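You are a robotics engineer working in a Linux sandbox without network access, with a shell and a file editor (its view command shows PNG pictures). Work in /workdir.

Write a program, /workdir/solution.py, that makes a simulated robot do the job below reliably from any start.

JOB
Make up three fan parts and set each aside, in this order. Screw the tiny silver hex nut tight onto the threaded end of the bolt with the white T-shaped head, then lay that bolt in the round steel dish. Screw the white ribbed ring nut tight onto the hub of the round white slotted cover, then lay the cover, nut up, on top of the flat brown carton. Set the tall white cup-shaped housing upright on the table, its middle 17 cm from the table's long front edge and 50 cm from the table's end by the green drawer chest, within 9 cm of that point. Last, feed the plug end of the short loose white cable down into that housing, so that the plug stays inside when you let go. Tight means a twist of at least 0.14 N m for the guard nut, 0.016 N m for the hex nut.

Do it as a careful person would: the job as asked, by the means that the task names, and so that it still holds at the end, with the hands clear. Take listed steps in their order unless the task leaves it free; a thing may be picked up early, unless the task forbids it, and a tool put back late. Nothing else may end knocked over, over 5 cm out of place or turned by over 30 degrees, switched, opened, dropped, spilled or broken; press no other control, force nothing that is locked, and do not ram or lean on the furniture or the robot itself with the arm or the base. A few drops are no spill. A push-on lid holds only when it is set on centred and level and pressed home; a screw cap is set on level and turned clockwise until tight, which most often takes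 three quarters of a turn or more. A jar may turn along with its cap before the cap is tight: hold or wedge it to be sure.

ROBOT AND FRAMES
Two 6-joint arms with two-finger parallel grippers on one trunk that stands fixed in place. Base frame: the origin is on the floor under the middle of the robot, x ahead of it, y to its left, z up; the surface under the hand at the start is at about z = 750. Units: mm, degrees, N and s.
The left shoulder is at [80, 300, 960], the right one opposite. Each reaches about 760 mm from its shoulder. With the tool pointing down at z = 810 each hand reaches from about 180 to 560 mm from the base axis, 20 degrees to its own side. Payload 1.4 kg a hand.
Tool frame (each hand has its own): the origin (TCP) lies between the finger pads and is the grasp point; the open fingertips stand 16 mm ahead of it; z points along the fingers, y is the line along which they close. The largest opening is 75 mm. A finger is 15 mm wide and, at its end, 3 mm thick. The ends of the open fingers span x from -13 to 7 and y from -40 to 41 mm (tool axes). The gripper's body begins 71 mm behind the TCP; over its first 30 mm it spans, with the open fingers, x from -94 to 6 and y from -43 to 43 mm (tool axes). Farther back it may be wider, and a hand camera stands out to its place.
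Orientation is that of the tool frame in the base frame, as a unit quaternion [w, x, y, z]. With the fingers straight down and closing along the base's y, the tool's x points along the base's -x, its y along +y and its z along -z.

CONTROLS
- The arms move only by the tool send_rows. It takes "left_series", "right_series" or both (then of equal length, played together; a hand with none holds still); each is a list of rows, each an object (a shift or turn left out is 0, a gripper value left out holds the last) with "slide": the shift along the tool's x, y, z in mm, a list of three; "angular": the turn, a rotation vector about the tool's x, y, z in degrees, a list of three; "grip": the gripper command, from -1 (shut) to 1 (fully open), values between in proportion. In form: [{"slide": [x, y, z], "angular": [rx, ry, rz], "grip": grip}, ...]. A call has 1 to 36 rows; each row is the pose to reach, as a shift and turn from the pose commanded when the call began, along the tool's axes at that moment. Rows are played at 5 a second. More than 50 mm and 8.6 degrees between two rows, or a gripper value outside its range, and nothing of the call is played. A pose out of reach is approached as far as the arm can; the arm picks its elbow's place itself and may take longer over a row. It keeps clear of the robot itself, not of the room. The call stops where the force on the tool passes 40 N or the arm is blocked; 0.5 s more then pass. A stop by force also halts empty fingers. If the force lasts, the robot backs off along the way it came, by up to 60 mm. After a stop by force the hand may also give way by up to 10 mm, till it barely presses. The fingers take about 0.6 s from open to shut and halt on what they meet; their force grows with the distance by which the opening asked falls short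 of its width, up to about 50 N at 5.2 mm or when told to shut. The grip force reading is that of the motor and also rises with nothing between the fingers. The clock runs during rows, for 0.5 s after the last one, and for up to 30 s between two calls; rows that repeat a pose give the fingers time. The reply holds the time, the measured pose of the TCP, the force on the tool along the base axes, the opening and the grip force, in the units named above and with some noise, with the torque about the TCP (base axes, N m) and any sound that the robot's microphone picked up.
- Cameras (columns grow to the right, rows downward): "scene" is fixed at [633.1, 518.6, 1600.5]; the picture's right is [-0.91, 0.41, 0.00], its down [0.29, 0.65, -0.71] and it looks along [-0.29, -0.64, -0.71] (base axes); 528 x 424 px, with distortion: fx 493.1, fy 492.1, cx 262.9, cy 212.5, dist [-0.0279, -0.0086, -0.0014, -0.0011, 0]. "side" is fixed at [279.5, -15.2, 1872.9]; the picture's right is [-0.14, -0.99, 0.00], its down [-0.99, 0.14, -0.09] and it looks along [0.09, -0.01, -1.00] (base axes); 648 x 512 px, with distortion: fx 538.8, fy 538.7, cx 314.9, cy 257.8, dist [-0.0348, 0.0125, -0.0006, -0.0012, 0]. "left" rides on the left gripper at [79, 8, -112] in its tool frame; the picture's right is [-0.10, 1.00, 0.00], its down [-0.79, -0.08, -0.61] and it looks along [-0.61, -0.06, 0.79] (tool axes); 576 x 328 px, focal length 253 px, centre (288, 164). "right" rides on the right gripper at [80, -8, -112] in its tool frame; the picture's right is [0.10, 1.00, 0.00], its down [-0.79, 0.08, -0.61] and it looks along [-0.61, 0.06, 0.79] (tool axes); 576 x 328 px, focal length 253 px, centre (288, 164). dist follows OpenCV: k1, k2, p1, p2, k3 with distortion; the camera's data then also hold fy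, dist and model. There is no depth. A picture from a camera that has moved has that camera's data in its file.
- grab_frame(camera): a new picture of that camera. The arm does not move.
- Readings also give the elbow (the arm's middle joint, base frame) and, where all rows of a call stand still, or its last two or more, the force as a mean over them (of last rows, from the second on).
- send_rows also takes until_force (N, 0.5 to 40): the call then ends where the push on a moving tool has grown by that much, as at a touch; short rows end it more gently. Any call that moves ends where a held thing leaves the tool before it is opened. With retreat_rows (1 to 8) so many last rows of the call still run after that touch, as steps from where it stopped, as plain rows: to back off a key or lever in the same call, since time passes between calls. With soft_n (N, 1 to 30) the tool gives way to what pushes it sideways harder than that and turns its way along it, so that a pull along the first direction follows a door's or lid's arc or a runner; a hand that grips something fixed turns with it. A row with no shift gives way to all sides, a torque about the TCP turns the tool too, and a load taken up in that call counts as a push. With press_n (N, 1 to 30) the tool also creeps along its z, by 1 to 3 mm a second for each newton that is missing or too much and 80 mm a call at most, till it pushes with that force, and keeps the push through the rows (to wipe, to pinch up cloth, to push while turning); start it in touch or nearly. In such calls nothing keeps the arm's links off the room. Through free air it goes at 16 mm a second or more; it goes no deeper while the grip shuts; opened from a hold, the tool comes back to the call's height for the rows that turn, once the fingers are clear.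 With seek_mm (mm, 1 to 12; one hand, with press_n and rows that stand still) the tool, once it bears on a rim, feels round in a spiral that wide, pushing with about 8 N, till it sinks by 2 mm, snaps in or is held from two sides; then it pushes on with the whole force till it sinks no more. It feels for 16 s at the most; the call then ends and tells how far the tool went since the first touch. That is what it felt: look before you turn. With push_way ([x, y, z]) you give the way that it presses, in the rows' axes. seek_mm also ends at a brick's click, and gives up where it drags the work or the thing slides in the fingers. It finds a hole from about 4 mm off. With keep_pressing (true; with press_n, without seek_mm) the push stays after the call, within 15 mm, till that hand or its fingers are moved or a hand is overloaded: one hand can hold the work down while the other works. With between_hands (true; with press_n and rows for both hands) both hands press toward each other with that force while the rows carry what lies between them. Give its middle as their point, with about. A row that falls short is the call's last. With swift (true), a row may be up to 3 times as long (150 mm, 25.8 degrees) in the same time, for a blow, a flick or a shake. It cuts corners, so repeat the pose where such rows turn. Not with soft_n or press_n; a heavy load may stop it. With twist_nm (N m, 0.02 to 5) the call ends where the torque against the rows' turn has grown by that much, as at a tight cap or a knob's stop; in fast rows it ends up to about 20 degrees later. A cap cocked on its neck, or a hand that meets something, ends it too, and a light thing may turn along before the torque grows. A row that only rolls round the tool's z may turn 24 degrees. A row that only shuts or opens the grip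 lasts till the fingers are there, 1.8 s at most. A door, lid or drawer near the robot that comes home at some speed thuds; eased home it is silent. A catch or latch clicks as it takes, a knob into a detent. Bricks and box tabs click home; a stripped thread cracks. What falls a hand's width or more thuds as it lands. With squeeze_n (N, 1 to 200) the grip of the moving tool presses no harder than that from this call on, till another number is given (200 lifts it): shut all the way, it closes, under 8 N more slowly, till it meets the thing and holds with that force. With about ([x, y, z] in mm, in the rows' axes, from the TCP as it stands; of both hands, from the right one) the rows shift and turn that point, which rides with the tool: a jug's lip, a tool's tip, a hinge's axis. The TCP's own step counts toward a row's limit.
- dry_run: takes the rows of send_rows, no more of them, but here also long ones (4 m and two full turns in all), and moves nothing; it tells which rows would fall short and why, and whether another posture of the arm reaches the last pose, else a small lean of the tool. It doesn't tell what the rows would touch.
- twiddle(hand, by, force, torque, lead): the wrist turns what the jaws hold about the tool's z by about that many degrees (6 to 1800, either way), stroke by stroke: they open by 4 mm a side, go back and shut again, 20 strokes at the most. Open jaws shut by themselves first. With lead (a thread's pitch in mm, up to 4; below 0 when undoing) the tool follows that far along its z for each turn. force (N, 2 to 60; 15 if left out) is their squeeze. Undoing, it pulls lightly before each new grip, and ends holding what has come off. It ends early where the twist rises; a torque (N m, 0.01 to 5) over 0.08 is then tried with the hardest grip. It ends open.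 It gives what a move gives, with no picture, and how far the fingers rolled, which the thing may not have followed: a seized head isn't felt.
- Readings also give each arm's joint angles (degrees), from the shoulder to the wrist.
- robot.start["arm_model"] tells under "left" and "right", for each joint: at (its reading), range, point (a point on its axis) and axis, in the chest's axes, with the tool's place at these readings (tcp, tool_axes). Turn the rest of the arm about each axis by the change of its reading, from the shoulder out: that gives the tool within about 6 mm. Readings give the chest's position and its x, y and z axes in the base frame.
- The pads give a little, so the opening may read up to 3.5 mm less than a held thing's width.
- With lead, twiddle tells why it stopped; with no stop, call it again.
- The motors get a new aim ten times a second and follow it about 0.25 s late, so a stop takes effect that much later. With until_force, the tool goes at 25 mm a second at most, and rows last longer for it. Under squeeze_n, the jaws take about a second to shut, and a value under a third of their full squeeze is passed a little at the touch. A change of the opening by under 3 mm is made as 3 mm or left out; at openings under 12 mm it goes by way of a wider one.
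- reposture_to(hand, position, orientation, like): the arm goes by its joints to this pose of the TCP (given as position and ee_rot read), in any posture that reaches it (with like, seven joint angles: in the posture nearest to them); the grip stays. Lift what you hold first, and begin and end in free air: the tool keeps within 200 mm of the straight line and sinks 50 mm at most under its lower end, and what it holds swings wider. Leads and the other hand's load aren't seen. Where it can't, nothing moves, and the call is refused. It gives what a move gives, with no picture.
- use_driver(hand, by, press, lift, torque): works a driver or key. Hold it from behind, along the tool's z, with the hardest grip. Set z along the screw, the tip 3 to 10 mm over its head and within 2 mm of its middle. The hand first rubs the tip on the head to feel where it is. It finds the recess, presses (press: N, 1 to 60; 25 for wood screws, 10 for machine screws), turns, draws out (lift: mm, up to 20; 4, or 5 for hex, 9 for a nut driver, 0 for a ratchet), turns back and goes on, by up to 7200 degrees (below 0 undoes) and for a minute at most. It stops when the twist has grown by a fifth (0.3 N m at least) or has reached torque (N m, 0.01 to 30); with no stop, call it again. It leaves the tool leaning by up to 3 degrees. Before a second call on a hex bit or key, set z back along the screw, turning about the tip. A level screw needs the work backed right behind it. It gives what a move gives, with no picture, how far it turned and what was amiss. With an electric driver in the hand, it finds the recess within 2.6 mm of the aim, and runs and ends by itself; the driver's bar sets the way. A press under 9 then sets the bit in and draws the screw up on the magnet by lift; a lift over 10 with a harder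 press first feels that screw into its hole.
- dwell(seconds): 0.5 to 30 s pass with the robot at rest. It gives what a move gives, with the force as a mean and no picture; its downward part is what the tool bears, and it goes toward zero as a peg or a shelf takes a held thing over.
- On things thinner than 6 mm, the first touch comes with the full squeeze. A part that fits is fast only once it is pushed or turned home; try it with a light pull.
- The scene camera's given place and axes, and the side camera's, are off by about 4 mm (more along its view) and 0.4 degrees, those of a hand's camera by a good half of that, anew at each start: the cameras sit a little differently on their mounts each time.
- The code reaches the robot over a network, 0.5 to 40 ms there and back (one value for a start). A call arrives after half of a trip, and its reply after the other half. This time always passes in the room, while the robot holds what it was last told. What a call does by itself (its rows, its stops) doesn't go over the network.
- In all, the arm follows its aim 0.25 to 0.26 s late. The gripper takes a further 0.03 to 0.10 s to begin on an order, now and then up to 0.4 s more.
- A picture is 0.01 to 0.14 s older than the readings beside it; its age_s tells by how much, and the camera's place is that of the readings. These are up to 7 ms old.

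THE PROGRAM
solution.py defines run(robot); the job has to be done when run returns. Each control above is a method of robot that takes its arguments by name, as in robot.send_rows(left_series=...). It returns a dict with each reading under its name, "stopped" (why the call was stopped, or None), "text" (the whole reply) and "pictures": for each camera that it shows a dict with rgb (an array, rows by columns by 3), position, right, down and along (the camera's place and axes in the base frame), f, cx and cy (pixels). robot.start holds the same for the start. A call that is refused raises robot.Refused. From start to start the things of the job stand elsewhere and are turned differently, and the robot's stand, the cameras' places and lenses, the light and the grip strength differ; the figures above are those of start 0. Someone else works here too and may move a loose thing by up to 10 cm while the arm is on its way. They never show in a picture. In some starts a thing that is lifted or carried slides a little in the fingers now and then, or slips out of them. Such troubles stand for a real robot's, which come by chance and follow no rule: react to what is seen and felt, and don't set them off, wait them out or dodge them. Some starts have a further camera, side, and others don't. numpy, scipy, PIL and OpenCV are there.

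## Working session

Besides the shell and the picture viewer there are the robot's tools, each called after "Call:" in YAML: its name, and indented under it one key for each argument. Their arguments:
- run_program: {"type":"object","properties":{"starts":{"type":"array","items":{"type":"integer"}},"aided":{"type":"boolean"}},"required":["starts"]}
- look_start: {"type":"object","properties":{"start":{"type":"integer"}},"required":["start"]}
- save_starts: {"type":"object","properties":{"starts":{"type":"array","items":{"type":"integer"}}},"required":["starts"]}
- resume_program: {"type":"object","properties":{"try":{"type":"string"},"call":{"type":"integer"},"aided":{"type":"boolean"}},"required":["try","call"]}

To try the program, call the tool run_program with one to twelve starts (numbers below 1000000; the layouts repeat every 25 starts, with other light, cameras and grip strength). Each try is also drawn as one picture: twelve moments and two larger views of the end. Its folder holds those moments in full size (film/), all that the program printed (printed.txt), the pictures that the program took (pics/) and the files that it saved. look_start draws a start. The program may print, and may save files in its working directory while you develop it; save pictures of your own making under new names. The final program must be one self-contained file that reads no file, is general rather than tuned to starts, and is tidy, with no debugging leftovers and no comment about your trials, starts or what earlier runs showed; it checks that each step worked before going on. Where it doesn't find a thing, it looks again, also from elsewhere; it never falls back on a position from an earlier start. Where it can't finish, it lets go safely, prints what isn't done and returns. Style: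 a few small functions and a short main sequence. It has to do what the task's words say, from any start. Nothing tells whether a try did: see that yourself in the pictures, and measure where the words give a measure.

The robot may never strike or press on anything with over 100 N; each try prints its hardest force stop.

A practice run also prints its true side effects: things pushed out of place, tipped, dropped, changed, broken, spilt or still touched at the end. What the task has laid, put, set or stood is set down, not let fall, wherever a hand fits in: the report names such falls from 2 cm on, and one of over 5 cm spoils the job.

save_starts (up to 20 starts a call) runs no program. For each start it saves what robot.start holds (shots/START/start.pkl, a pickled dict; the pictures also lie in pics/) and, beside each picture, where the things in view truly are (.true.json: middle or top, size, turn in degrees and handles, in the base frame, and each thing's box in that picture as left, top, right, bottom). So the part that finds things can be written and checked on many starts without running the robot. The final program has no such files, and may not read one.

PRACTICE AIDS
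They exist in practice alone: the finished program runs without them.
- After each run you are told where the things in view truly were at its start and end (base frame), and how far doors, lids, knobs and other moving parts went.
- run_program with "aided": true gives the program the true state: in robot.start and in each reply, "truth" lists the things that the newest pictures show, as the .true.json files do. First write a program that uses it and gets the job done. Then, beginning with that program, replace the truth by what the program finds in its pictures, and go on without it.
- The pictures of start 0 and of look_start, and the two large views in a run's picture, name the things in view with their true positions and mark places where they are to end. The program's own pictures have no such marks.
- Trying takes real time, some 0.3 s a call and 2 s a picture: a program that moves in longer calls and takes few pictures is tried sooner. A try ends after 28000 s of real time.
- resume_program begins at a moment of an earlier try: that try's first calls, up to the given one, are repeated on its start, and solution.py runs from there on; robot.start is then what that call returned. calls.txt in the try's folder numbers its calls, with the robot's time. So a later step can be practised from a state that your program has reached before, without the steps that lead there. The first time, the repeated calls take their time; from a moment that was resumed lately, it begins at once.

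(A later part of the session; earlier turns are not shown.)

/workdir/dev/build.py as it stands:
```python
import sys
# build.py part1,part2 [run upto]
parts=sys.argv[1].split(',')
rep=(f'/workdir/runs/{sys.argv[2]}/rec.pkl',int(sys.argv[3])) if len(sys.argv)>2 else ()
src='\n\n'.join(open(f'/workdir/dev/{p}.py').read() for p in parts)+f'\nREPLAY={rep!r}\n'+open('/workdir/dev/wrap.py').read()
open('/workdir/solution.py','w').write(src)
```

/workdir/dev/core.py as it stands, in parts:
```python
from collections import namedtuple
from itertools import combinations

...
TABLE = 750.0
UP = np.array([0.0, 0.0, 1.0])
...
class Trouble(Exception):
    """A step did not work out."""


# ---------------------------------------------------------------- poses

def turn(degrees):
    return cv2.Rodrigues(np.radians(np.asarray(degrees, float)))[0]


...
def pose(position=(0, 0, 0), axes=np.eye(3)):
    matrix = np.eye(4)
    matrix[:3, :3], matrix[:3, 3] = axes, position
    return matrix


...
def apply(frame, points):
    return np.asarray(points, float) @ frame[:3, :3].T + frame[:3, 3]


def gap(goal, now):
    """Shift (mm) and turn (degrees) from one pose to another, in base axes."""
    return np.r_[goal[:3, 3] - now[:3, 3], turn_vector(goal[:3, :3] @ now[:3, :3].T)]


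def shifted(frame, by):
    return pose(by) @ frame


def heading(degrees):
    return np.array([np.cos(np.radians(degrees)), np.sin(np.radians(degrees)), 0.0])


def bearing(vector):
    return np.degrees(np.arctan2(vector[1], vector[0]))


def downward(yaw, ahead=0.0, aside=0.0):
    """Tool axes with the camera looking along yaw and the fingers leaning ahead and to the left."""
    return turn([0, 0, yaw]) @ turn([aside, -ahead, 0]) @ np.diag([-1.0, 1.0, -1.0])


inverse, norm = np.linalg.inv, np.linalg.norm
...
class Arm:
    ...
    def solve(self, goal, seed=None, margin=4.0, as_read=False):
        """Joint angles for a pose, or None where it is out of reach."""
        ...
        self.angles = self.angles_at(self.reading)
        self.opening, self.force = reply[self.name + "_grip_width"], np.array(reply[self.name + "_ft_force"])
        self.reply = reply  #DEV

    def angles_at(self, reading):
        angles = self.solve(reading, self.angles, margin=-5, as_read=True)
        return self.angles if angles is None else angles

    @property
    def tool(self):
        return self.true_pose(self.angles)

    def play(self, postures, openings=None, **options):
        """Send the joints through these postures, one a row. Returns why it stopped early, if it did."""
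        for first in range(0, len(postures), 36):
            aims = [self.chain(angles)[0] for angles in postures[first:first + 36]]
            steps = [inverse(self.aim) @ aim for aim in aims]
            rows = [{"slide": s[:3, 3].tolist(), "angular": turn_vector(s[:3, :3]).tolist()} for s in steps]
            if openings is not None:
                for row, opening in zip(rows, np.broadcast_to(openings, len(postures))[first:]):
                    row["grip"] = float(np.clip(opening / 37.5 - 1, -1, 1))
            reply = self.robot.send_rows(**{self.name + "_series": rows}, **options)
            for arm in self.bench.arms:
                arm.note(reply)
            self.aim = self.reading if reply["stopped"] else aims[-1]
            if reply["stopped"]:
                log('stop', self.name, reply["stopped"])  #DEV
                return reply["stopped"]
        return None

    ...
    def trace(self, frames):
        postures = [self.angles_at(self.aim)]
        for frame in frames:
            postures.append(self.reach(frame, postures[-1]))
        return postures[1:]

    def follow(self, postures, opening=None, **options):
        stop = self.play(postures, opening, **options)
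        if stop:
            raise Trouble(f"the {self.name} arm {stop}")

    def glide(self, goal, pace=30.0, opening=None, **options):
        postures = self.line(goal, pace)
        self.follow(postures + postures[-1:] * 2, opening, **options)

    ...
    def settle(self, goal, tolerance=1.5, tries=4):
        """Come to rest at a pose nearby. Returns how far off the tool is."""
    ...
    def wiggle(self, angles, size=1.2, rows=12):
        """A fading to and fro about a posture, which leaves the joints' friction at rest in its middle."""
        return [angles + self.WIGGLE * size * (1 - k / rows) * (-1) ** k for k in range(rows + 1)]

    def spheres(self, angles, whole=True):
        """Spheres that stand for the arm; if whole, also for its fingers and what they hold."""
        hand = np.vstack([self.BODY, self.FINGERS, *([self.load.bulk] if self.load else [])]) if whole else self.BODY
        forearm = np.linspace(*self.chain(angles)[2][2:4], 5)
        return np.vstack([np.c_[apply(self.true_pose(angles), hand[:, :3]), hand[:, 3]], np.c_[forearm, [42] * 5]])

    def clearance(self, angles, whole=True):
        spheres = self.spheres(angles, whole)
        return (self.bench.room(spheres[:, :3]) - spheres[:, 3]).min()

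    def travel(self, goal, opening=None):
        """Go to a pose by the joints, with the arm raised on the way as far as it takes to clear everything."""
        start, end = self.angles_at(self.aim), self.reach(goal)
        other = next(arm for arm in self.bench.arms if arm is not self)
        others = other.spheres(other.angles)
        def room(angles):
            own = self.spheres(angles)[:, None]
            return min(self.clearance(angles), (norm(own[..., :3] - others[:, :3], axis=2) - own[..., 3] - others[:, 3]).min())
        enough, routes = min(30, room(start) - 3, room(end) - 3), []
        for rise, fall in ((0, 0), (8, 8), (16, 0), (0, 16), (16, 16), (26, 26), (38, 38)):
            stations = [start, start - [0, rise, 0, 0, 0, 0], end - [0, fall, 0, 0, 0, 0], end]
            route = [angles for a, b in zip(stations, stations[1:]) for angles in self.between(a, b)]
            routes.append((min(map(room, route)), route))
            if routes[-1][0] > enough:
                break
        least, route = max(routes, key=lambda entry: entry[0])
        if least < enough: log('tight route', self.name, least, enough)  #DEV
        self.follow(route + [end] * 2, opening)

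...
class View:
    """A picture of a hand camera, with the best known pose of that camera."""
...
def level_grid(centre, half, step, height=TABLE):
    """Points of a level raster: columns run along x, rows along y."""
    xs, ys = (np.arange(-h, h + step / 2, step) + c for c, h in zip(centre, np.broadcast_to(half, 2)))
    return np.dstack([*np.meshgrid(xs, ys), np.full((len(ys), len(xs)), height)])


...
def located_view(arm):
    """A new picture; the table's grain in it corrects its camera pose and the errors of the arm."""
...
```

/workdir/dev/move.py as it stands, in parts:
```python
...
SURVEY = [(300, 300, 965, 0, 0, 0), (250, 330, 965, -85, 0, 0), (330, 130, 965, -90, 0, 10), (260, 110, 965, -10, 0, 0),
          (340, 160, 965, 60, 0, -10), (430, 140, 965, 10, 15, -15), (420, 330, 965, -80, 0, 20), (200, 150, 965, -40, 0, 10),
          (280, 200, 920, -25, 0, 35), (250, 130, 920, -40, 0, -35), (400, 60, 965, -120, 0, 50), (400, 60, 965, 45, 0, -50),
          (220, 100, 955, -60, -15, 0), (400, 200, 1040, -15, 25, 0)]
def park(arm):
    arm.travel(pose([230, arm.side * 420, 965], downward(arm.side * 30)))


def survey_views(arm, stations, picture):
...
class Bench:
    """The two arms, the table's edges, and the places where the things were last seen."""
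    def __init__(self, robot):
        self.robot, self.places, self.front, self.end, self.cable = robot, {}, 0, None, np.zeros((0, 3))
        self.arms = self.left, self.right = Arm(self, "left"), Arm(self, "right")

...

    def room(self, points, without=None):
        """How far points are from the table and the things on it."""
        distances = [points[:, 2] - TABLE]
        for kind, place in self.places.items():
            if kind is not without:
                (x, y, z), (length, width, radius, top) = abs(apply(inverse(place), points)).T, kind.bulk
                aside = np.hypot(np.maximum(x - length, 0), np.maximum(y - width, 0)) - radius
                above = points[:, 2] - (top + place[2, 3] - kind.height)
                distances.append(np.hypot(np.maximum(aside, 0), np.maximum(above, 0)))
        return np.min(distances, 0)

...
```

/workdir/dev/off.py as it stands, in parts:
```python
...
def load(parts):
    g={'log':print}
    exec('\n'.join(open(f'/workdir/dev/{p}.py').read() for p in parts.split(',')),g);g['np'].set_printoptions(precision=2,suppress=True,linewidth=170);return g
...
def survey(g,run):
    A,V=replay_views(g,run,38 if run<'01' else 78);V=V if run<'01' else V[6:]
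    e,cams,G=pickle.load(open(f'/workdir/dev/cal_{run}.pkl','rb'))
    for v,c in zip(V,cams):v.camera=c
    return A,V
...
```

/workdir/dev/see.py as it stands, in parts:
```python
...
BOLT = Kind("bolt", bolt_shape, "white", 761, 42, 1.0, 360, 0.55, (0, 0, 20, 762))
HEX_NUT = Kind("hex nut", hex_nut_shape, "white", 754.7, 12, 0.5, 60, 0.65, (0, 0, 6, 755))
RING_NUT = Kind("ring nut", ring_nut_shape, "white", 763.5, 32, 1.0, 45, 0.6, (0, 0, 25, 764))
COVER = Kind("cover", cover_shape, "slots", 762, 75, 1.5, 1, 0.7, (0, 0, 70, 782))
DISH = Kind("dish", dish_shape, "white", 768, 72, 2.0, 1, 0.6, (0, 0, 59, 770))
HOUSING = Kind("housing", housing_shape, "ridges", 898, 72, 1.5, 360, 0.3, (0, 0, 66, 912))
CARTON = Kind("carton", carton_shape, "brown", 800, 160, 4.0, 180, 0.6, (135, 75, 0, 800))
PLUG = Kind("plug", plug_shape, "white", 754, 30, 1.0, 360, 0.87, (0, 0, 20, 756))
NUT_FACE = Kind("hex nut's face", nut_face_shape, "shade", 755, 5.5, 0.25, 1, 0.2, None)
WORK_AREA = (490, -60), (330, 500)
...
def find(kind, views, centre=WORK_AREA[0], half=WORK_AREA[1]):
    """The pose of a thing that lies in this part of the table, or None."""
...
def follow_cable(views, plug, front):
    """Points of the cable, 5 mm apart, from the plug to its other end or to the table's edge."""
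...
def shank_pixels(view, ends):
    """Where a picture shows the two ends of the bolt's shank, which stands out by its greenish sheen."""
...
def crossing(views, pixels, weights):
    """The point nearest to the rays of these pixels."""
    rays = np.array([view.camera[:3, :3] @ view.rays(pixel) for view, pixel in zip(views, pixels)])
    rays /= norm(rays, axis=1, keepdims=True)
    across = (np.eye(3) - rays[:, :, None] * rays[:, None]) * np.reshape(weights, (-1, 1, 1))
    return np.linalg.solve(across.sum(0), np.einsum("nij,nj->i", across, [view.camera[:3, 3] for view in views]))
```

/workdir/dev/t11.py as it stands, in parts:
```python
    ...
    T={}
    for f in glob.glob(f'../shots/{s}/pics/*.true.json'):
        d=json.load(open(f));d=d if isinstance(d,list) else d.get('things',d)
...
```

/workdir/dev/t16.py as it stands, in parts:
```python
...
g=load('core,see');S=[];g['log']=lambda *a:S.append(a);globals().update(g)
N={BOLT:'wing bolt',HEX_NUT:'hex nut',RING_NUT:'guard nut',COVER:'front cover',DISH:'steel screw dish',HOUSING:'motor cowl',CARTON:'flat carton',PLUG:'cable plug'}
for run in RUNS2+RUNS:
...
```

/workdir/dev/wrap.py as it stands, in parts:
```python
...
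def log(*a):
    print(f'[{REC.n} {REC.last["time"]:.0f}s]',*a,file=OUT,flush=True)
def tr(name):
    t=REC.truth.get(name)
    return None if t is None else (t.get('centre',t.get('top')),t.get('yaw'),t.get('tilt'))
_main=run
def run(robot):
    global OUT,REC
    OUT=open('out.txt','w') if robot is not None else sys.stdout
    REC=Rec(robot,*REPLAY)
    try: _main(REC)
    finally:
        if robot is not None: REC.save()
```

```bash
cd /workdir/dev; python3 - <<'E'
s=open('move.py').read()
s=s[:s.index("    def room(self")]+'''    def room(self, points):
        """How far points are from the table and the things on it."""
        distances = [points[:, 2] - TABLE]
        for kind, place in self.places.items():
            above = points[:, 2] - (kind.bulk[3] + place[2, 3] - kind.height)
            distances.append(np.hypot(beside(kind, place, points), np.maximum(above, 0)))
        return np.min(distances, 0)

    def spots(self, kind, wish, margin=20):
        """Free places on the table for a thing, the nearest to a wished one first."""
        points = level_grid(wish[:2], 240, 20, kind.height).reshape(-1, 3)
        room = [beside(other, place, points) for other, place in self.places.items() if other is not kind]
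        room += [points[:, 0] - self.front] + [norm((points - point)[:, :2], axis=1) for point in self.cable]
        points = points[np.min(room, 0) > kind.bulk[2] + margin]
        return points[np.argsort(norm(points[:, :2] - wish[:2], axis=1))]

    def place_of(self, kind):
        """Where a thing was last seen; if it is lost, the free arms search the whole table."""
        for arm in (self.right, self.left):
            if kind not in self.places and not arm.load:
                park(arm.other)
                self.notice(kind, survey_views(arm, SURVEY[:8] + SURVEY[-1:], located_view), *WORK_AREA)
        if kind not in self.places:
            raise Trouble(f"the {kind.name} is not to be found")
        return self.places[kind]

    def notice(self, kind, views, centre, half=125):
        place = find(kind, views, centre, half)
        if place is not None:
            self.places[kind] = place
        return place is not None


def beside(kind, place, points):
    """How far points are from a thing, seen from above."""
    (x, y, _), (length, width, radius, _) = abs(apply(inverse(place), points)).T, kind.bulk
    return np.maximum(np.hypot(np.maximum(x - length, 0), np.maximum(y - width, 0)) - radius, 0)


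def first_clear(arm, frames, heights=(0,), whole=False, least=6):
    """The first of these poses which the arm can take, at each height above it, without touching anything."""
    for frame in frames:
        postures = (arm.solve(shifted(frame, height * UP)) for height in heights)
        if all(angles is not None and arm.clearance(angles, whole) > least for angles in postures):
            return frame
    return None


def look_from(arm, point, swerve=0, distance=150):
    """A picture taken with the fingers pointing at a place."""
    frames = (pose(point, downward(arm.outward(pose(point)) + swerve, lean)) @ pose([0, 0, -back])
              for lean in range(0, 71, 10) for back in (distance, distance + 60))
    frame = first_clear(arm, frames, whole=True, least=30)
    if frame is None:
        return []
    arm.travel(frame)
    return [located_view(arm)]


def look_at(arm, kind):
    """Look where a thing is now: from one side, from more sides, and at last all over the table."""
    bench, views = arm.bench, []
    point = bench.place_of(kind)[:3, 3]
    for swerve in (0, 45, -45):
        views += look_from(arm, point, swerve, 260 if kind is CARTON else 150)
        if views and bench.notice(kind, views, point):
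            return bench.places[kind]
    del bench.places[kind]
    return bench.place_of(kind)


# ---------------------------------------------------------------- picking up and setting down

# height of the pads, opening before, least and most opening when held, step between the yaws that suit
Grip = namedtuple("Grip", "height opening least most step")
GRIPS = {BOLT: Grip(758, 52, 28, 36, 180), HEX_NUT: Grip(752, 26, 8, 12.5, 60), RING_NUT: Grip(759, 70, 38, 52, 22.5),
         COVER: Grip(773, 72, 20, 52, 15), HOUSING: Grip(876, 44, -1, 9, 10)}
PAD = np.array([2.5, 0, 10])
HOVER = 60
Load = namedtuple("Load", "kind held grasp bulk")


def grasps(arm, kind, place, lean):
    """Tool poses that grip a thing, the handiest first."""
    grip, yaw, outward = GRIPS[kind], bearing(place[:3, 0]), arm.outward(place)
    yaws = wrapped(np.arange(0, 360, grip.step) + yaw + 30 * (kind is HEX_NUT) - outward) + outward
    for way in sorted(yaws, key=lambda way: abs(way - outward))[:7]:
        point = np.r_[place[:2, 3], grip.height + place[2, 3] - kind.height]
        if kind is not HOUSING:
            yield pose(point, downward(way, lean)) @ pose(-PAD)
        for side in (90, -90) if kind is HOUSING else ():
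            if 55 < abs(wrapped(way + side - yaw)) < 130:  # plain wall, away from the bulge and the notch
                yield pose(point + 58 * heading(way + side), downward(way, lean)) @ pose(-PAD)


def releases(arm, place, grasp, target):
    """Tool poses that set a thing, gripped so, down at a point."""
    for swerve in (0, 25, -25, 50, -50, 80, -80, 105, -105):
        spin = arm.outward(pose(target)) + swerve - bearing(-grasp[:3, 0])
        yield pose(target, turn([0, 0, spin])) @ pose(-place[:3, 3]) @ grasp


def upright_grasp(arm, kind, place):
    return first_clear(arm, grasps(arm, kind, place, 0), (HOVER, -8))


def land(arm, grasp, tolerance):
    """Come down onto a grasp; where the joints' friction leaves the hand beside it, do so again with an offset."""
    offset = -1.5 * heading(arm.outward(grasp))
    arm.glide(shifted(grasp, 15 * UP), 15)
    for _ in range(3):
        arm.settle(shifted(grasp, offset + 7 * UP), tolerance / 2, 2)
        arm.glide(shifted(grasp, offset - 5 * UP), 3)
        miss = gap(grasp, arm.tool)[:3]
        log('landed', miss)  #DEV
        if norm(miss[:2]) < tolerance:
            break
        offset = offset + miss * [0.7, 0.7, 0]


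def close_on(arm, kind, place):
    """Shut the fingers on a thing, which they centre between them, and lift it."""
    arm.grip(0, squeeze_n=200)
    grip, grasp = GRIPS[kind], arm.tool
    log('holding', kind.name, arm.opening)  #DEV
    if not grip.least < arm.opening < grip.most:
        arm.grip(grip.opening)
        arm.glide(shifted(grasp, HOVER * UP), 15)
        raise Trouble(f"the fingers missed the {kind.name}")
    held = inverse(grasp) @ place
    held[1, 3] *= kind is HOUSING
    outline = [place[:3, 3] * [1, 1, 0] + kind.bulk[2] * heading(way) + z * UP for way in range(0, 360, 45) for z in (TABLE, kind.bulk[3])]
    arm.load = Load(kind, held, grasp, np.c_[apply(inverse(grasp), outline), np.zeros(len(outline))])
    del arm.bench.places[kind]
    arm.glide(shifted(grasp, HOVER * UP), 12)


def pick_up(bench, kind, plan):
    """Pick a thing up by the arm and grasp that the plan gives for its place, once a close look confirms that."""
    for _ in range(6):
        before = bench.place_of(kind)
        arm, grasp = plan(before)[:2]
        if arm.other.opening > 60:
            park(arm.other)
        arm.travel(shifted(grasp, HOVER * UP), 75)
        if not bench.notice(kind, [located_view(arm)], before[:3, 3], 15):
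            look_at(arm, kind)
            continue
        place = bench.places[kind]
        spin = wrapped(bearing(place[:3, 0]) - bearing(before[:3, 0]))
        if kind.period < 360:
            spin = 0
        if abs(spin) < 15:
            grasp = pose(place[:3, 3], turn([0, 0, spin])) @ pose(-before[:3, 3]) @ grasp
            arm.grip(GRIPS[kind].opening)
            land(arm, grasp, 2.5 if kind is HEX_NUT else 4)
            close_on(arm, kind, place)
            return arm
    raise Trouble(f"the {kind.name} does not keep its place")


def set_down(arm, release):
    """Lower what the hand holds until it rests, let go and lift the hand clear."""
    kind, held = arm.load[:2]
    arm.travel(shifted(release, HOVER * UP))
    arm.glide(shifted(release, 14 * UP), 12)
    arm.glide(shifted(release, -8 * UP), 3)
    log('set down', kind.name, gap(release, arm.tool), arm.force)  #DEV
    rest = arm.tool @ held
    arm.bench.places[kind] = pose(np.r_[rest[:2, 3], (release @ held)[2, 3]], turn([0, 0, bearing(rest[:3, 0])]))
    arm.load = None
    arm.glide(arm.tool, opening=min(arm.opening + 20, 75))
    arm.grip(min(arm.opening + 2, 75))
    arm.glide(shifted(arm.tool, HOVER * UP), 12)


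def plan_move(bench, kind, place, targets, suits=lambda place: True):
    """Arm, grasp and release that take a thing to one of the targets with the hand as upright as may be."""
    arms = sorted((arm for arm in bench.arms if not arm.load), key=lambda arm: norm(place[:3, 3] - arm.points[0]))
    for lean in (0, 12, 24, 34, 44, 54) if kind is HOUSING else (0, 12, 24, 34):
        for arm in arms:
            grasp = first_clear(arm, grasps(arm, kind, place, lean), (HOVER, -8))
            for target in targets if grasp is not None else ():
                frames = (frame for frame in releases(arm, place, grasp, target) if suits(frame @ inverse(grasp) @ place))
                release = first_clear(arm, frames, (HOVER, -8))
                if release is not None:
                    return arm, grasp, release
    raise Unreachable(f"no arm can move the {kind.name} there")


def move(bench, kind, targets, suits=lambda place: True):
    plans = []
    def plan(place):
        plans.append(plan_move(bench, kind, place, targets, suits))
        return plans[-1]
    arm = pick_up(bench, kind, plan)
    load, (_, grasp, release) = arm.load, plans[-1]
    target = (release @ load.held)[:3, 3] * [1, 1, 0] + UP * (release[2, 3] - grasp[2, 3] + (load.grasp @ load.held)[2, 3])
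    set_down(arm, pose(target, release[:3, :3] @ grasp[:3, :3].T) @ pose(-(load.grasp @ load.held)[:3, 3]) @ load.grasp)
    return arm


def bring_near(arm, kind, suits):
    """Move a thing to the nearest free spot at which it suits this arm."""
    bench, place = arm.bench, arm.bench.place_of(kind)
    distance = min(norm(place[:2, 3] - arm.points[0, :2]), 400)
    wish = arm.points[0] + distance * heading(arm.outward(place))
    handy = pose(axes=turn([0, 0, arm.outward(place)]))
    spots = (spot for spot in bench.spots(kind, wish) if suits(shifted(handy, spot)))
    move(bench, kind, list(islice(spots, 3)), suits)


def take(arm, kind):
    """Pick a thing up with the fingers straight down; bring it within reach first if need be."""
    def plan(place):
        grasp = upright_grasp(arm, kind, place)
        if grasp is None:
            raise Unreachable(f"the {kind.name} is out of the {arm.name} arm's reach")
        return arm, grasp
    try:
        pick_up(arm.bench, kind, plan)
    except Unreachable:
        bring_near(arm, kind, lambda place: upright_grasp(arm, kind, place) is not None)
        pick_up(arm.bench, kind, plan)
'''
open('move.py','w').write(s)
s=open('core.py').read()
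def rep(a,b):
    global s
    assert a in s,a
    s=s.replace(a,b)
rep("from itertools import combinations","from itertools import combinations, islice, product")
rep('''    """A step did not work out."""
''','''    """A step did not work out."""


class Unreachable(Trouble):
    """No arm gets there."""
''')
rep('''def downward(''','''def wrapped(degrees, period=360):
    return (degrees + period / 2) % period - period / 2


def downward(''')
rep('''        other = next(arm for arm in self.bench.arms if arm is not self)
        others = other.spheres(other.angles)''','''        others = self.other.spheres(self.other.angles)''')
rep('''    def play(self''','''    @property
    def other(self):
        return self.bench.right if self is self.bench.left else self.bench.left

    def play(self''')
open('core.py','w').write(s)
E
cat > job.py <<'E'
# ---------------------------------------------------------------- the hex nut and the bolt

SHANK = np.array([[36, 0, -8], [9, 0, -5.2]])  # its tip, and its root near the head, in the lying bolt's axes
NUT_PADS = np.array([2.5, 0, 11])              # where the nut's lower face is between the fingers while it is run down
FIRST_ROLL, LAST_ROLL = -80, 100


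def axis_frame(arm, tip, root):
    """A frame at the tip of a thread, z into it, turned so that the arm can roll far both ways."""
    z, x = (root - tip) / norm(root - tip), -heading(arm.outward(pose(tip)))
    y = np.cross(z, x) / norm(np.cross(z, x))
    return pose(tip, np.c_[np.cross(y, z), y, z])


def on_axis(axis, point, height, roll):
    """The tool pose that puts one of its points on a thread's axis, at a height above the tip."""
    return axis @ pose([0, 0, -height], turn([0, 0, roll])) @ pose(-np.asarray(point))


def can_roll(arm, axis, heights):
    frames = [on_axis(axis, NUT_PADS, height, roll) for height in heights for roll in (FIRST_ROLL, 10, LAST_ROLL + 10)]
    return all(first_clear(arm, [frame], least=12) is not None for frame in frames)


def roll_to(arm, axis, point, height, start, end, step=8, **options):
    """Roll the hand about a thread's axis. Returns the roll at which it ended, and whether it was stopped."""
    rolls = np.linspace(start, end, int(abs(end - start) / step) + 2)[1:]
    stop = arm.play(arm.trace([on_axis(axis, point, height, roll) for roll in rolls]), **options)
    if stop and "torque" not in stop:
        raise Trouble(f"the {arm.name} arm {stop}")
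    return (bearing((inverse(axis) @ arm.tool)[:3, 0]), True) if stop else (end, False)


def present_bolt(bench):
    """Hold the bolt, shank up, where the right hand can work on it."""
    left, right = bench.arms
    for inward, y, z, lean in product((70, 40, 0), (-120, -150, -180), (870, 890), (80, 72)):
        point = np.array([bench.front + inward, y, z])
        frame = pose(point, downward(left.outward(pose(point)), lean))
        axis = axis_frame(right, *apply(frame @ left.load.held, SHANK))
        if first_clear(left, [frame], (0, -15), least=12) is not None and can_roll(right, axis, (40, -15)):
            log('station', point, lean)  #DEV
            left.travel(frame)
            return left.settle(frame, 5, 1)
    raise Trouble("there is no room to put the nut on")


def sight_shank(bench, point):
    """Find the shank's axis from several sides, and the views that it took."""
    left, right = bench.arms
    ends, views = apply(left.tool @ left.load.held, SHANK), []
    for roll in (100, 50, -50, 0):
        right.travel(on_axis(axis_frame(right, *ends), point, 32, roll))
        views.append(View(right))
    pixels = np.array([shank_pixels(view, ends) for view in views])
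    tip, root = (crossing(views, pixels[:, end], [1, 1, 1, 4]) for end in (0, 1))
    log('shank', tip - ends[0], norm(tip - root), np.degrees((root - tip) / norm(root - tip) - (ends[1] - ends[0]) / 27.1), [v.pixels(tip) - p[0] for v, p in zip(views, pixels)])  #DEV
    if norm(tip - ends[0]) > 20 or not 20 < norm(tip - root) < 36:
        raise Trouble("the bolt's shank is not where it should be")
    return inverse(left.tool) @ axis_frame(right, tip, root), views


def seen_in_hand(arm, kind, views):
    """Where the pictures show a held thing in the tool's axes."""
    for view in views:
        view.camera, view.clear = arm.load.grasp @ arm.mount, np.ones_like(view.clear)
    place = find(kind, views, (arm.load.grasp @ arm.load.held)[:3, 3], 6 * kind.step + 2)
    if place is None:
        raise Trouble(f"the {kind.name} is not to be seen between the fingers")
    return apply(inverse(arm.load.grasp), place[:3, 3])


def start_hex_nut(bench):
    """Set the nut on the shank, turn it back and then on, and pull to feel that it has caught."""
    left, right = bench.arms
    shank, views = sight_shank(bench, [2.5, 0, 16])
    nut = seen_in_hand(right, NUT_FACE, views) * [1, 0, 1] + [0, 0, 5]
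    axis = left.tool @ shank
    def apart():
        return -apply(inverse(left.tool @ shank) @ right.tool, nut)[2]
    right.settle(on_axis(axis, nut, 7, 0), 1.0)
    log('nut', nut, right.load.held[:3, 3], apply(inverse(left.tool @ shank) @ right.tool, nut))  #DEV
    right.glide(on_axis(axis, nut, -9, 0), 2.5)
    log('pressed', apply(inverse(left.tool @ shank) @ right.tool, nut), tr('hex nut'), tr('wing bolt'))  #DEV
    roll_to(right, axis, nut, -9, 0, FIRST_ROLL)
    roll_to(right, axis, nut, -9, FIRST_ROLL, LAST_ROLL)
    pressed = apart()
    log('turned', apply(inverse(left.tool @ shank) @ right.tool, nut), tr('hex nut'), tr('wing bolt'))  #DEV
    right.glide(on_axis(axis, nut, 14, LAST_ROLL), 3)
    log('pulled', apply(inverse(left.tool @ shank) @ right.tool, nut), tr('hex nut'), tr('wing bolt'))  #DEV
    if apart() - pressed > 5:
        right.glide(on_axis(axis, nut, 32, LAST_ROLL), 10)
        raise Trouble("the hex nut did not catch")
    right.glide(on_axis(axis, nut, -3, LAST_ROLL), 3)
    right.load, bench.hex_turned = None, 0
    return shank


def run_hex_nut_down(bench, shank):
    """Turn the nut on by half turns until the twist rises twice at the same place."""
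    left, right = bench.arms
    roll = LAST_ROLL
    for _ in range(24):
        right.grip(25)
        axis, height = left.tool @ shank, -1 - min(bench.hex_turned / 360, 6)
        start = FIRST_ROLL + (roll - FIRST_ROLL + 1) % 60 - 1
        roll_to(right, axis, NUT_PADS, height, roll, start)
        right.follow(right.wiggle(right.angles_at(right.aim), 0.8, 4))
        right.grip(0, squeeze_n=25)
        log('regrip', bench.hex_turned, right.opening, apply(inverse(left.tool @ shank) @ right.tool, NUT_PADS), tr('hex nut'), tr('wing bolt'))  #DEV
        if not 7.5 < right.opening < 13:
            right.grip(25)
            raise Trouble("the fingers missed the hex nut on the bolt")
        roll, stopped = roll_to(right, axis, NUT_PADS, height, start, LAST_ROLL, twist_nm=0.04)
        bench.hex_turned += roll - start
        if stopped:
            first = roll
            roll, stopped = roll_to(right, axis, NUT_PADS, height, first, min(first + 24, LAST_ROLL + 12), 3, twist_nm=0.04)
            log('stops', bench.hex_turned, first, roll, stopped, right.opening, tr('hex nut'), tr('wing bolt'))  #DEV
            if stopped and roll < first + 14:
                return
    raise Trouble("the hex nut does not get tight")


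def fit_hex_nut(bench):
    left, right = bench.arms
    if not left.load:
        take(left, BOLT)
    if bench.hex_turned is None and not right.load:
        park(left)
        take(right, HEX_NUT)
    park(right)
    present_bolt(bench)
    if bench.hex_turned is None:
        shank = start_hex_nut(bench)
    else:
        shank = sight_shank(bench, NUT_PADS)[0]
        right.travel(on_axis(left.tool @ shank, NUT_PADS, 25, LAST_ROLL), 25)
        right.glide(on_axis(left.tool @ shank, NUT_PADS, 0, LAST_ROLL), 5)
    run_hex_nut_down(bench, shank)
    keep_bolt(bench)


def keep_bolt(bench):
    """The hand nearer to the dish keeps the bolt; the other lets go and backs away."""
    left, right = bench.arms
    dish = bench.places.get(DISH, pose())[:3, 3]
    if norm(dish - right.points[0]) < norm(dish - left.points[0]) - 30:
        right.grip(0, squeeze_n=200)
        change = inverse(right.tool) @ left.tool
        right.load = Load(BOLT, change @ left.load.held, None, np.c_[apply(change, left.load.bulk[:, :3]), left.load.bulk[:, 3]])
        left.load = None
    free = left if right.load else right
    free.grip(free.opening + 18)
    free.glide(free.tool @ pose([0, 0, -60]), 12)
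    park(free)


def lay_bolt_in_dish(bench):
    left, right = bench.arms
    if not (left.load or right.load):
        take(min(bench.arms, key=lambda arm: norm(bench.place_of(DISH)[:3, 3] - arm.points[0])), BOLT)
    arm = left if left.load else right
    dish = look_at(arm, DISH)[:3, 3]
    corners = np.vstack([apply(arm.load.held, list(product((-5, 7, 36), (-9, 9), (-11, 1)))), [[7, 0, 16], [-2, 0, 16]]])
    def release(lean, swerve):
        yaw = arm.outward(pose(dish)) + swerve
        axes = downward(yaw, lean)
        middle = axes @ apply(arm.load.held, [14, 0, -6]) + 10 * heading(yaw)
        return pose(np.r_[(dish - middle)[:2], TABLE + 8 - (corners @ axes[2]).min()], axes)
    frame = first_clear(arm, (release(lean, swerve) for lean in range(0, 56, 5) for swerve in (0, 20, -20)), (HOVER, -8), least=3)
    if frame is None:
        raise Unreachable("the dish is out of reach")
    set_down(arm, frame)
    bench.places.pop(BOLT)
    View(arm)  #DEV
    park(arm)
E
python3 - <<'E'
import json,glob
L=[]
for s in range(25):
    for f in glob.glob(f'../shots/{s}/pics/*.true.json'):
        d=json.load(open(f));d=d if isinstance(d,list) else d.get('things',d)
        c=[t['centre'][:2] for t in d if t['name']=='front cover']
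        if c:L.append(c[0]);break
s=open('wrap.py').read()
s=s.replace("_main=run",f"COVERS={L}\ndef layout():\n    c=[t['centre'][:2] for t in REC.start['truth'] if t['name']=='front cover'][0];return int(norm(np.subtract(COVERS,c),axis=1).argmin())\n_main=run")
s=s.replace("    try: _main(REC)\n","    try: _main(REC)\n    except Exception:\n        import traceback;log(traceback.format_exc()[-1500:])\n")
open('wrap.py','w').write(s);print(len(L))
s=open('move.py').read()
s=s.replace('        self.arms = self.left','        self.hex_turned = None\n        self.arms = self.left')
open('move.py','w').write(s)
E
cat > x1.py <<'E'
def ring_test(b):
    R=b.right
    look_at(R,HOUSING)
    C=look_at(R,COVER)
    axis=axis_frame(R,np.r_[C[:2,3],780],np.r_[C[:2,3],700])
    R.travel(on_axis(axis,[2.5,0,16],45,0));v=located_view(R);b.notice(COVER,[v],C[:3,3],20)
    take(R,RING_NUT)
    N=apply(R.load.held,[0,0,-13.5]);log('N',N)
    for r in(90,0):
        R.travel(on_axis(axis,N,45,r));v=located_view(R)
    C=b.places[COVER];axis=axis_frame(R,np.r_[C[:2,3],780],np.r_[C[:2,3],700])
    def st(t):log(t,apply(inverse(axis)@R.tool,N),round(bearing((inverse(axis)@R.tool)[:3,0])),R.opening,R.force,round(R.reply['right_moment'][2],2),tr('guard nut'),tr('front cover'),R.reply['text'].split('\n')[-1][:90] if 'chest' not in R.reply['text'].split('\n')[-1] else '')
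    R.settle(on_axis(axis,N,8,0),1);st('above');View(R)
    for h in(0,-8,-16):R.glide(on_axis(axis,N,h,0),3);st(h)
    View(R)
    roll_to(R,axis,N,-16,0,-80);st('back')
    for a in(-80,-20,40):roll_to(R,axis,N,-16,a,a+60);st('fw')
    roll=100
    for k in range(12):
        h=-apply(inverse(axis)@R.tool,N)[2]
        R.glide(on_axis(axis,N,h+2,roll),3);R.grip(70);View(R)
        roll_to(R,axis,N,h+2,roll,-80);R.follow(R.wiggle(R.angles_at(R.aim),.8,4));R.grip(0);st('regrip')
        h=-apply(inverse(axis)@R.tool,N)[2]
        R.glide(on_axis(axis,N,h-20,-80),5);st('press')
        roll,stop=roll_to(R,axis,N,h-20,-80,100,twist_nm=.2);st('turned')
        if stop:break
    h=-apply(inverse(axis)@R.tool,N)[2];R.glide(on_axis(axis,N,h-25,roll),5);st('press')
    for a in range(int(roll),int(min(roll+50,110)),4):
        roll_to(R,axis,N,h-25,a,a+4,1.5);st(a)
    View(R)
def cable_test(b):
    R=b.right
    look_at(R,HOUSING)
    goal=np.array([b.front+170,b.end-500])
    b.places.pop(RING_NUT,None)
    move(b,HOUSING,b.spots(HOUSING,goal+[0,0],5)[:1]*0+[b.front+290,b.end-600,898]);View(R);log(tr('motor cowl'))
    H=look_at(R,HOUSING)
    look_at(R,PLUG);V=look_from(R,b.cable[len(b.cable)//2],0,200);b.notice(PLUG,V,b.places[PLUG][:3,3]);c=follow_cable(V,b.places[PLUG],b.front);log(len(c),c[-1])
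    k=len(c)-5;way=bearing(c[k-2]-c[k+2]);p=np.r_[c[k,:2],753]
    ws=sorted(wrapped(np.array([way,way+180])-R.outward(pose(p))),key=abs);log(ws,wrapped(way-R.outward(pose(p))))
    g=first_clear(R,(pose(p,downward(R.outward(pose(p))+w,l))@pose(-PAD) for l in(0,12,24) for w in ws),(60,-8))
    R.travel(shifted(g,60*UP),30);View(R);land(R,g,3);R.grip(0,squeeze_n=200);log('cable',R.opening);View(R)
    for z in(40,80,120):R.glide(shifted(g,z*UP),10);View(R);log(z,R.opening,tr('cable plug'),tr('white cable'))
    for l,z in((0,930),(45,1000),(80,1050),(80,1130)):
        R.travel(pose([330,-330,z],downward(0,l)));R.grip(0);View(R);b.robot.grab_frame(camera='scene');log(l,R.tool[:3,3],R.opening,tr('cable plug'),tr('white cable'))
    R.travel(pose([330,-330,1130],downward(0,80)@turn([0,0,100])));R.grip(0);View(R);b.robot.grab_frame(camera='scene');log(l,R.tool[:3,3],R.opening,tr('cable plug'),tr('white cable'))
def run(robot):
    b=Bench(robot);b.survey();n=layout();log('layout',n)
    if n in(2,19):ring_test(b)
    elif n in(4,15):cable_test(b)
    else:
        fit_hex_nut(b);lay_bolt_in_dish(b);log(tr('hex nut'),tr('wing bolt'),tr('steel screw dish'))
E
python3 build.py core,see,move,job,x1
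cat > fake.py <<'E'
"run solution against a kinematic dummy after replaying a recorded survey (planning check only)"
from off import *
def world(parts,run):
    g=load(parts);g['tr']=lambda n:None
    start,calls=pickle.load(open(f'/workdir/runs/{run}/rec.pkl','rb'))
    r=types.SimpleNamespace(start=start);b=g['Bench'](r);return g,b
E
python3 - <<'E'
from fake import *
g,b=world('core,see,move,job','021_start0');globals().update(g)
import json
for s in (0,3,6,8,12,14,21):
    T={}
    import glob
    for f in glob.glob(f'../shots/{s}/pics/*.true.json'):
        for t in (lambda d:d if isinstance(d,list) else d['things'])(json.load(open(f))):T[t['name']]=t
    o=np.array(T['flat carton']['centre'][:2])-[350,190];b.front,b.end=190+o[0],450+o[1]
    P=lambda k,xy,y=0:b.places.__setitem__(k,pose([*xy,k.height],turn([0,0,y])))
    P(BOLT,o+[310,55],-90);P(HEX_NUT,o+[310,-70]);P(RING_NUT,o+[390,-50]);P(COVER,T['front cover']['centre'][:2]);P(DISH,T['steel screw dish']['centre'][:2]);P(HOUSING,T['motor cowl']['centre'][:2],-150);P(CARTON,o+[350,190])
    L,R=b.arms;t=time.time()
    print(s,[upright_grasp(a,k,b.places[k]) is not None for a,k in((L,BOLT),(R,HEX_NUT),(R,RING_NUT))],end=' ')
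    C=b.places[COVER];print('roll',can_roll(R,axis_frame(R,np.r_[C[:2,3],780],np.r_[C[:2,3],700]),(50,-25)),end=' ')
    L.load=Load(BOLT,inverse(pose([0,0,768],downward(0))@pose([-2.5,0,0]))@pose([0,0,761]),None,np.zeros((1,4)));L.travel=lambda f:0;L.settle=lambda *a:0
    try:present_bolt(b)
    except Trouble as e:print(e)
    L.load=None
    for k in(BOLT,HEX_NUT,RING_NUT):del b.places[k]
    for k,tg in((COVER,[np.r_[o+[300,185],812]]),(COVER,b.spots(COVER,np.array([b.front+85,0]))[:3]),(HOUSING,[np.r_[o+[360,-50],898]])):
        if k is HOUSING:del b.places[COVER]
        try:a,gr,rel=plan_move(b,k,b.places[k],tg);print('   ',k.name,a.name,round(np.degrees(np.arccos(-gr[2,2]))),rel[:3,3],end='')
        except Trouble as e:print('   ',e,end='')
    print(' %.1fs'%(time.time()-t))
E
```

```text
25Traceback (most recent call last):
  File "<stdin>", line 11, in <module>
KeyError: 'centre'
```

```bash
cd /workdir/dev; cat > t17.py <<'E'
from fake import *
g,b=world('core,see,move,job','021_start0');globals().update(g)
import json,glob
for s in map(int,sys.argv[1:]):
    T={}
    for f in glob.glob(f'../shots/{s}/pics/*.true.json'):
        for t in (lambda d:d if isinstance(d,list) else d['things'])(json.load(open(f))):T[t['name']]=t;t.setdefault('centre',t.get('top'))
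    o=np.array(T['flat carton']['centre'][:2])-[350,190];b.front,b.end=190+o[0],450+o[1]
    P=lambda k,xy,y=0:b.places.__setitem__(k,pose([*xy,k.height],turn([0,0,y])))
    P(BOLT,o+[310,55],-90);P(HEX_NUT,o+[310,-70]);P(RING_NUT,o+[390,-50]);P(COVER,T['front cover']['centre'][:2]);P(DISH,T['steel screw dish']['centre'][:2]);P(HOUSING,T['motor cowl']['centre'][:2],-150);P(CARTON,o+[350,190])
    L,R=b.arms;t=time.time()
    print(s,[upright_grasp(a,k,b.places[k]) is not None for a,k in((L,BOLT),(R,HEX_NUT),(R,RING_NUT))],end=' ')
    C=b.places[COVER];print('roll',can_roll(R,axis_frame(R,np.r_[C[:2,3],780],np.r_[C[:2,3],700]),(50,-25)),end=' ')
    L.load=Load(BOLT,inverse(pose([0,0,768],downward(0))@pose([-2.5,0,0]))@pose([0,0,761]),None,np.zeros((1,4)));L.travel=lambda f:0;L.settle=lambda *a:0
    try:present_bolt(b)
    except Trouble as e:print(e)
    L.load=None
    for k in(BOLT,HEX_NUT,RING_NUT):del b.places[k]
    for k,tg in((COVER,[np.r_[o+[300,185],812]]),(COVER,b.spots(COVER,np.array([b.front+85,0]))[:3]),(HOUSING,[np.r_[o+[360,-50],898]])):
        if k is HOUSING:del b.places[COVER]
        try:a,gr,rel=plan_move(b,k,b.places[k],tg);print('   ',k.name,a.name,round(np.degrees(np.arccos(-gr[2,2]))),rel[:3,3],end='')
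        except Trouble as e:print('   ',e,end='')
    print(' %.1fs'%(time.time()-t))
E
python3 t17.py 0 3 6 8 12 14 21
```

```text
0 [True, True, True] roll True station [ 260. -120.  870.] 80
    cover right 24 [299.21 183.4  833.15]    cover right 0 [296.54   1.97 783.  ]    housing right 12 [323.15  -5.21 886.3 ] 0.4s
3 [True, True, False] roll True station [ 330. -120.  870.] 72
    cover left 0 [402.5  284.89 833.  ]    cover right 0 [396.86   1.67 783.  ]    housing right 44 [417.93  90.26 884.93] 0.7s
6 [False, True, False] roll True station [ 380. -180.  870.] 80
    cover right 34 [447.65 132.38 832.69]    cover right 0 [447.07 -38.6  783.  ]    housing right 44 [481.73 -49.09 884.93] 1.1s
8 [True, True, False] roll True station [ 316. -120.  870.] 80
    cover left 24 [354.23 269.19 833.15]    cover right 0 [352.74   1.79 783.  ]    housing right 44 [372.56  72.78 884.93] 0.8s
12 [True, True, True] roll False station [ 360. -120.  870.] 80
    cover right 24 [398.9  133.59 833.15]    cover right 0 [396.97 -38.47 783.  ]    housing right 34 [430.91 -49.7  885.69] 0.5s
14 [True, True, False] roll True station [ 310. -120.  870.] 80
    cover left 12 [350.37 284.98 833.3 ]    cover right 0 [346.72   1.81 783.  ]    housing right 34 [366.5   88.52 885.69] 0.6s
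21 [True, True, True] roll True station [ 360. -120.  870.] 80
    cover right 34 [397.98 182.12 832.69]    cover right 0 [396.86   1.67 783.  ]    housing right 34 [426.27  -2.68 885.69] 0.7s
```

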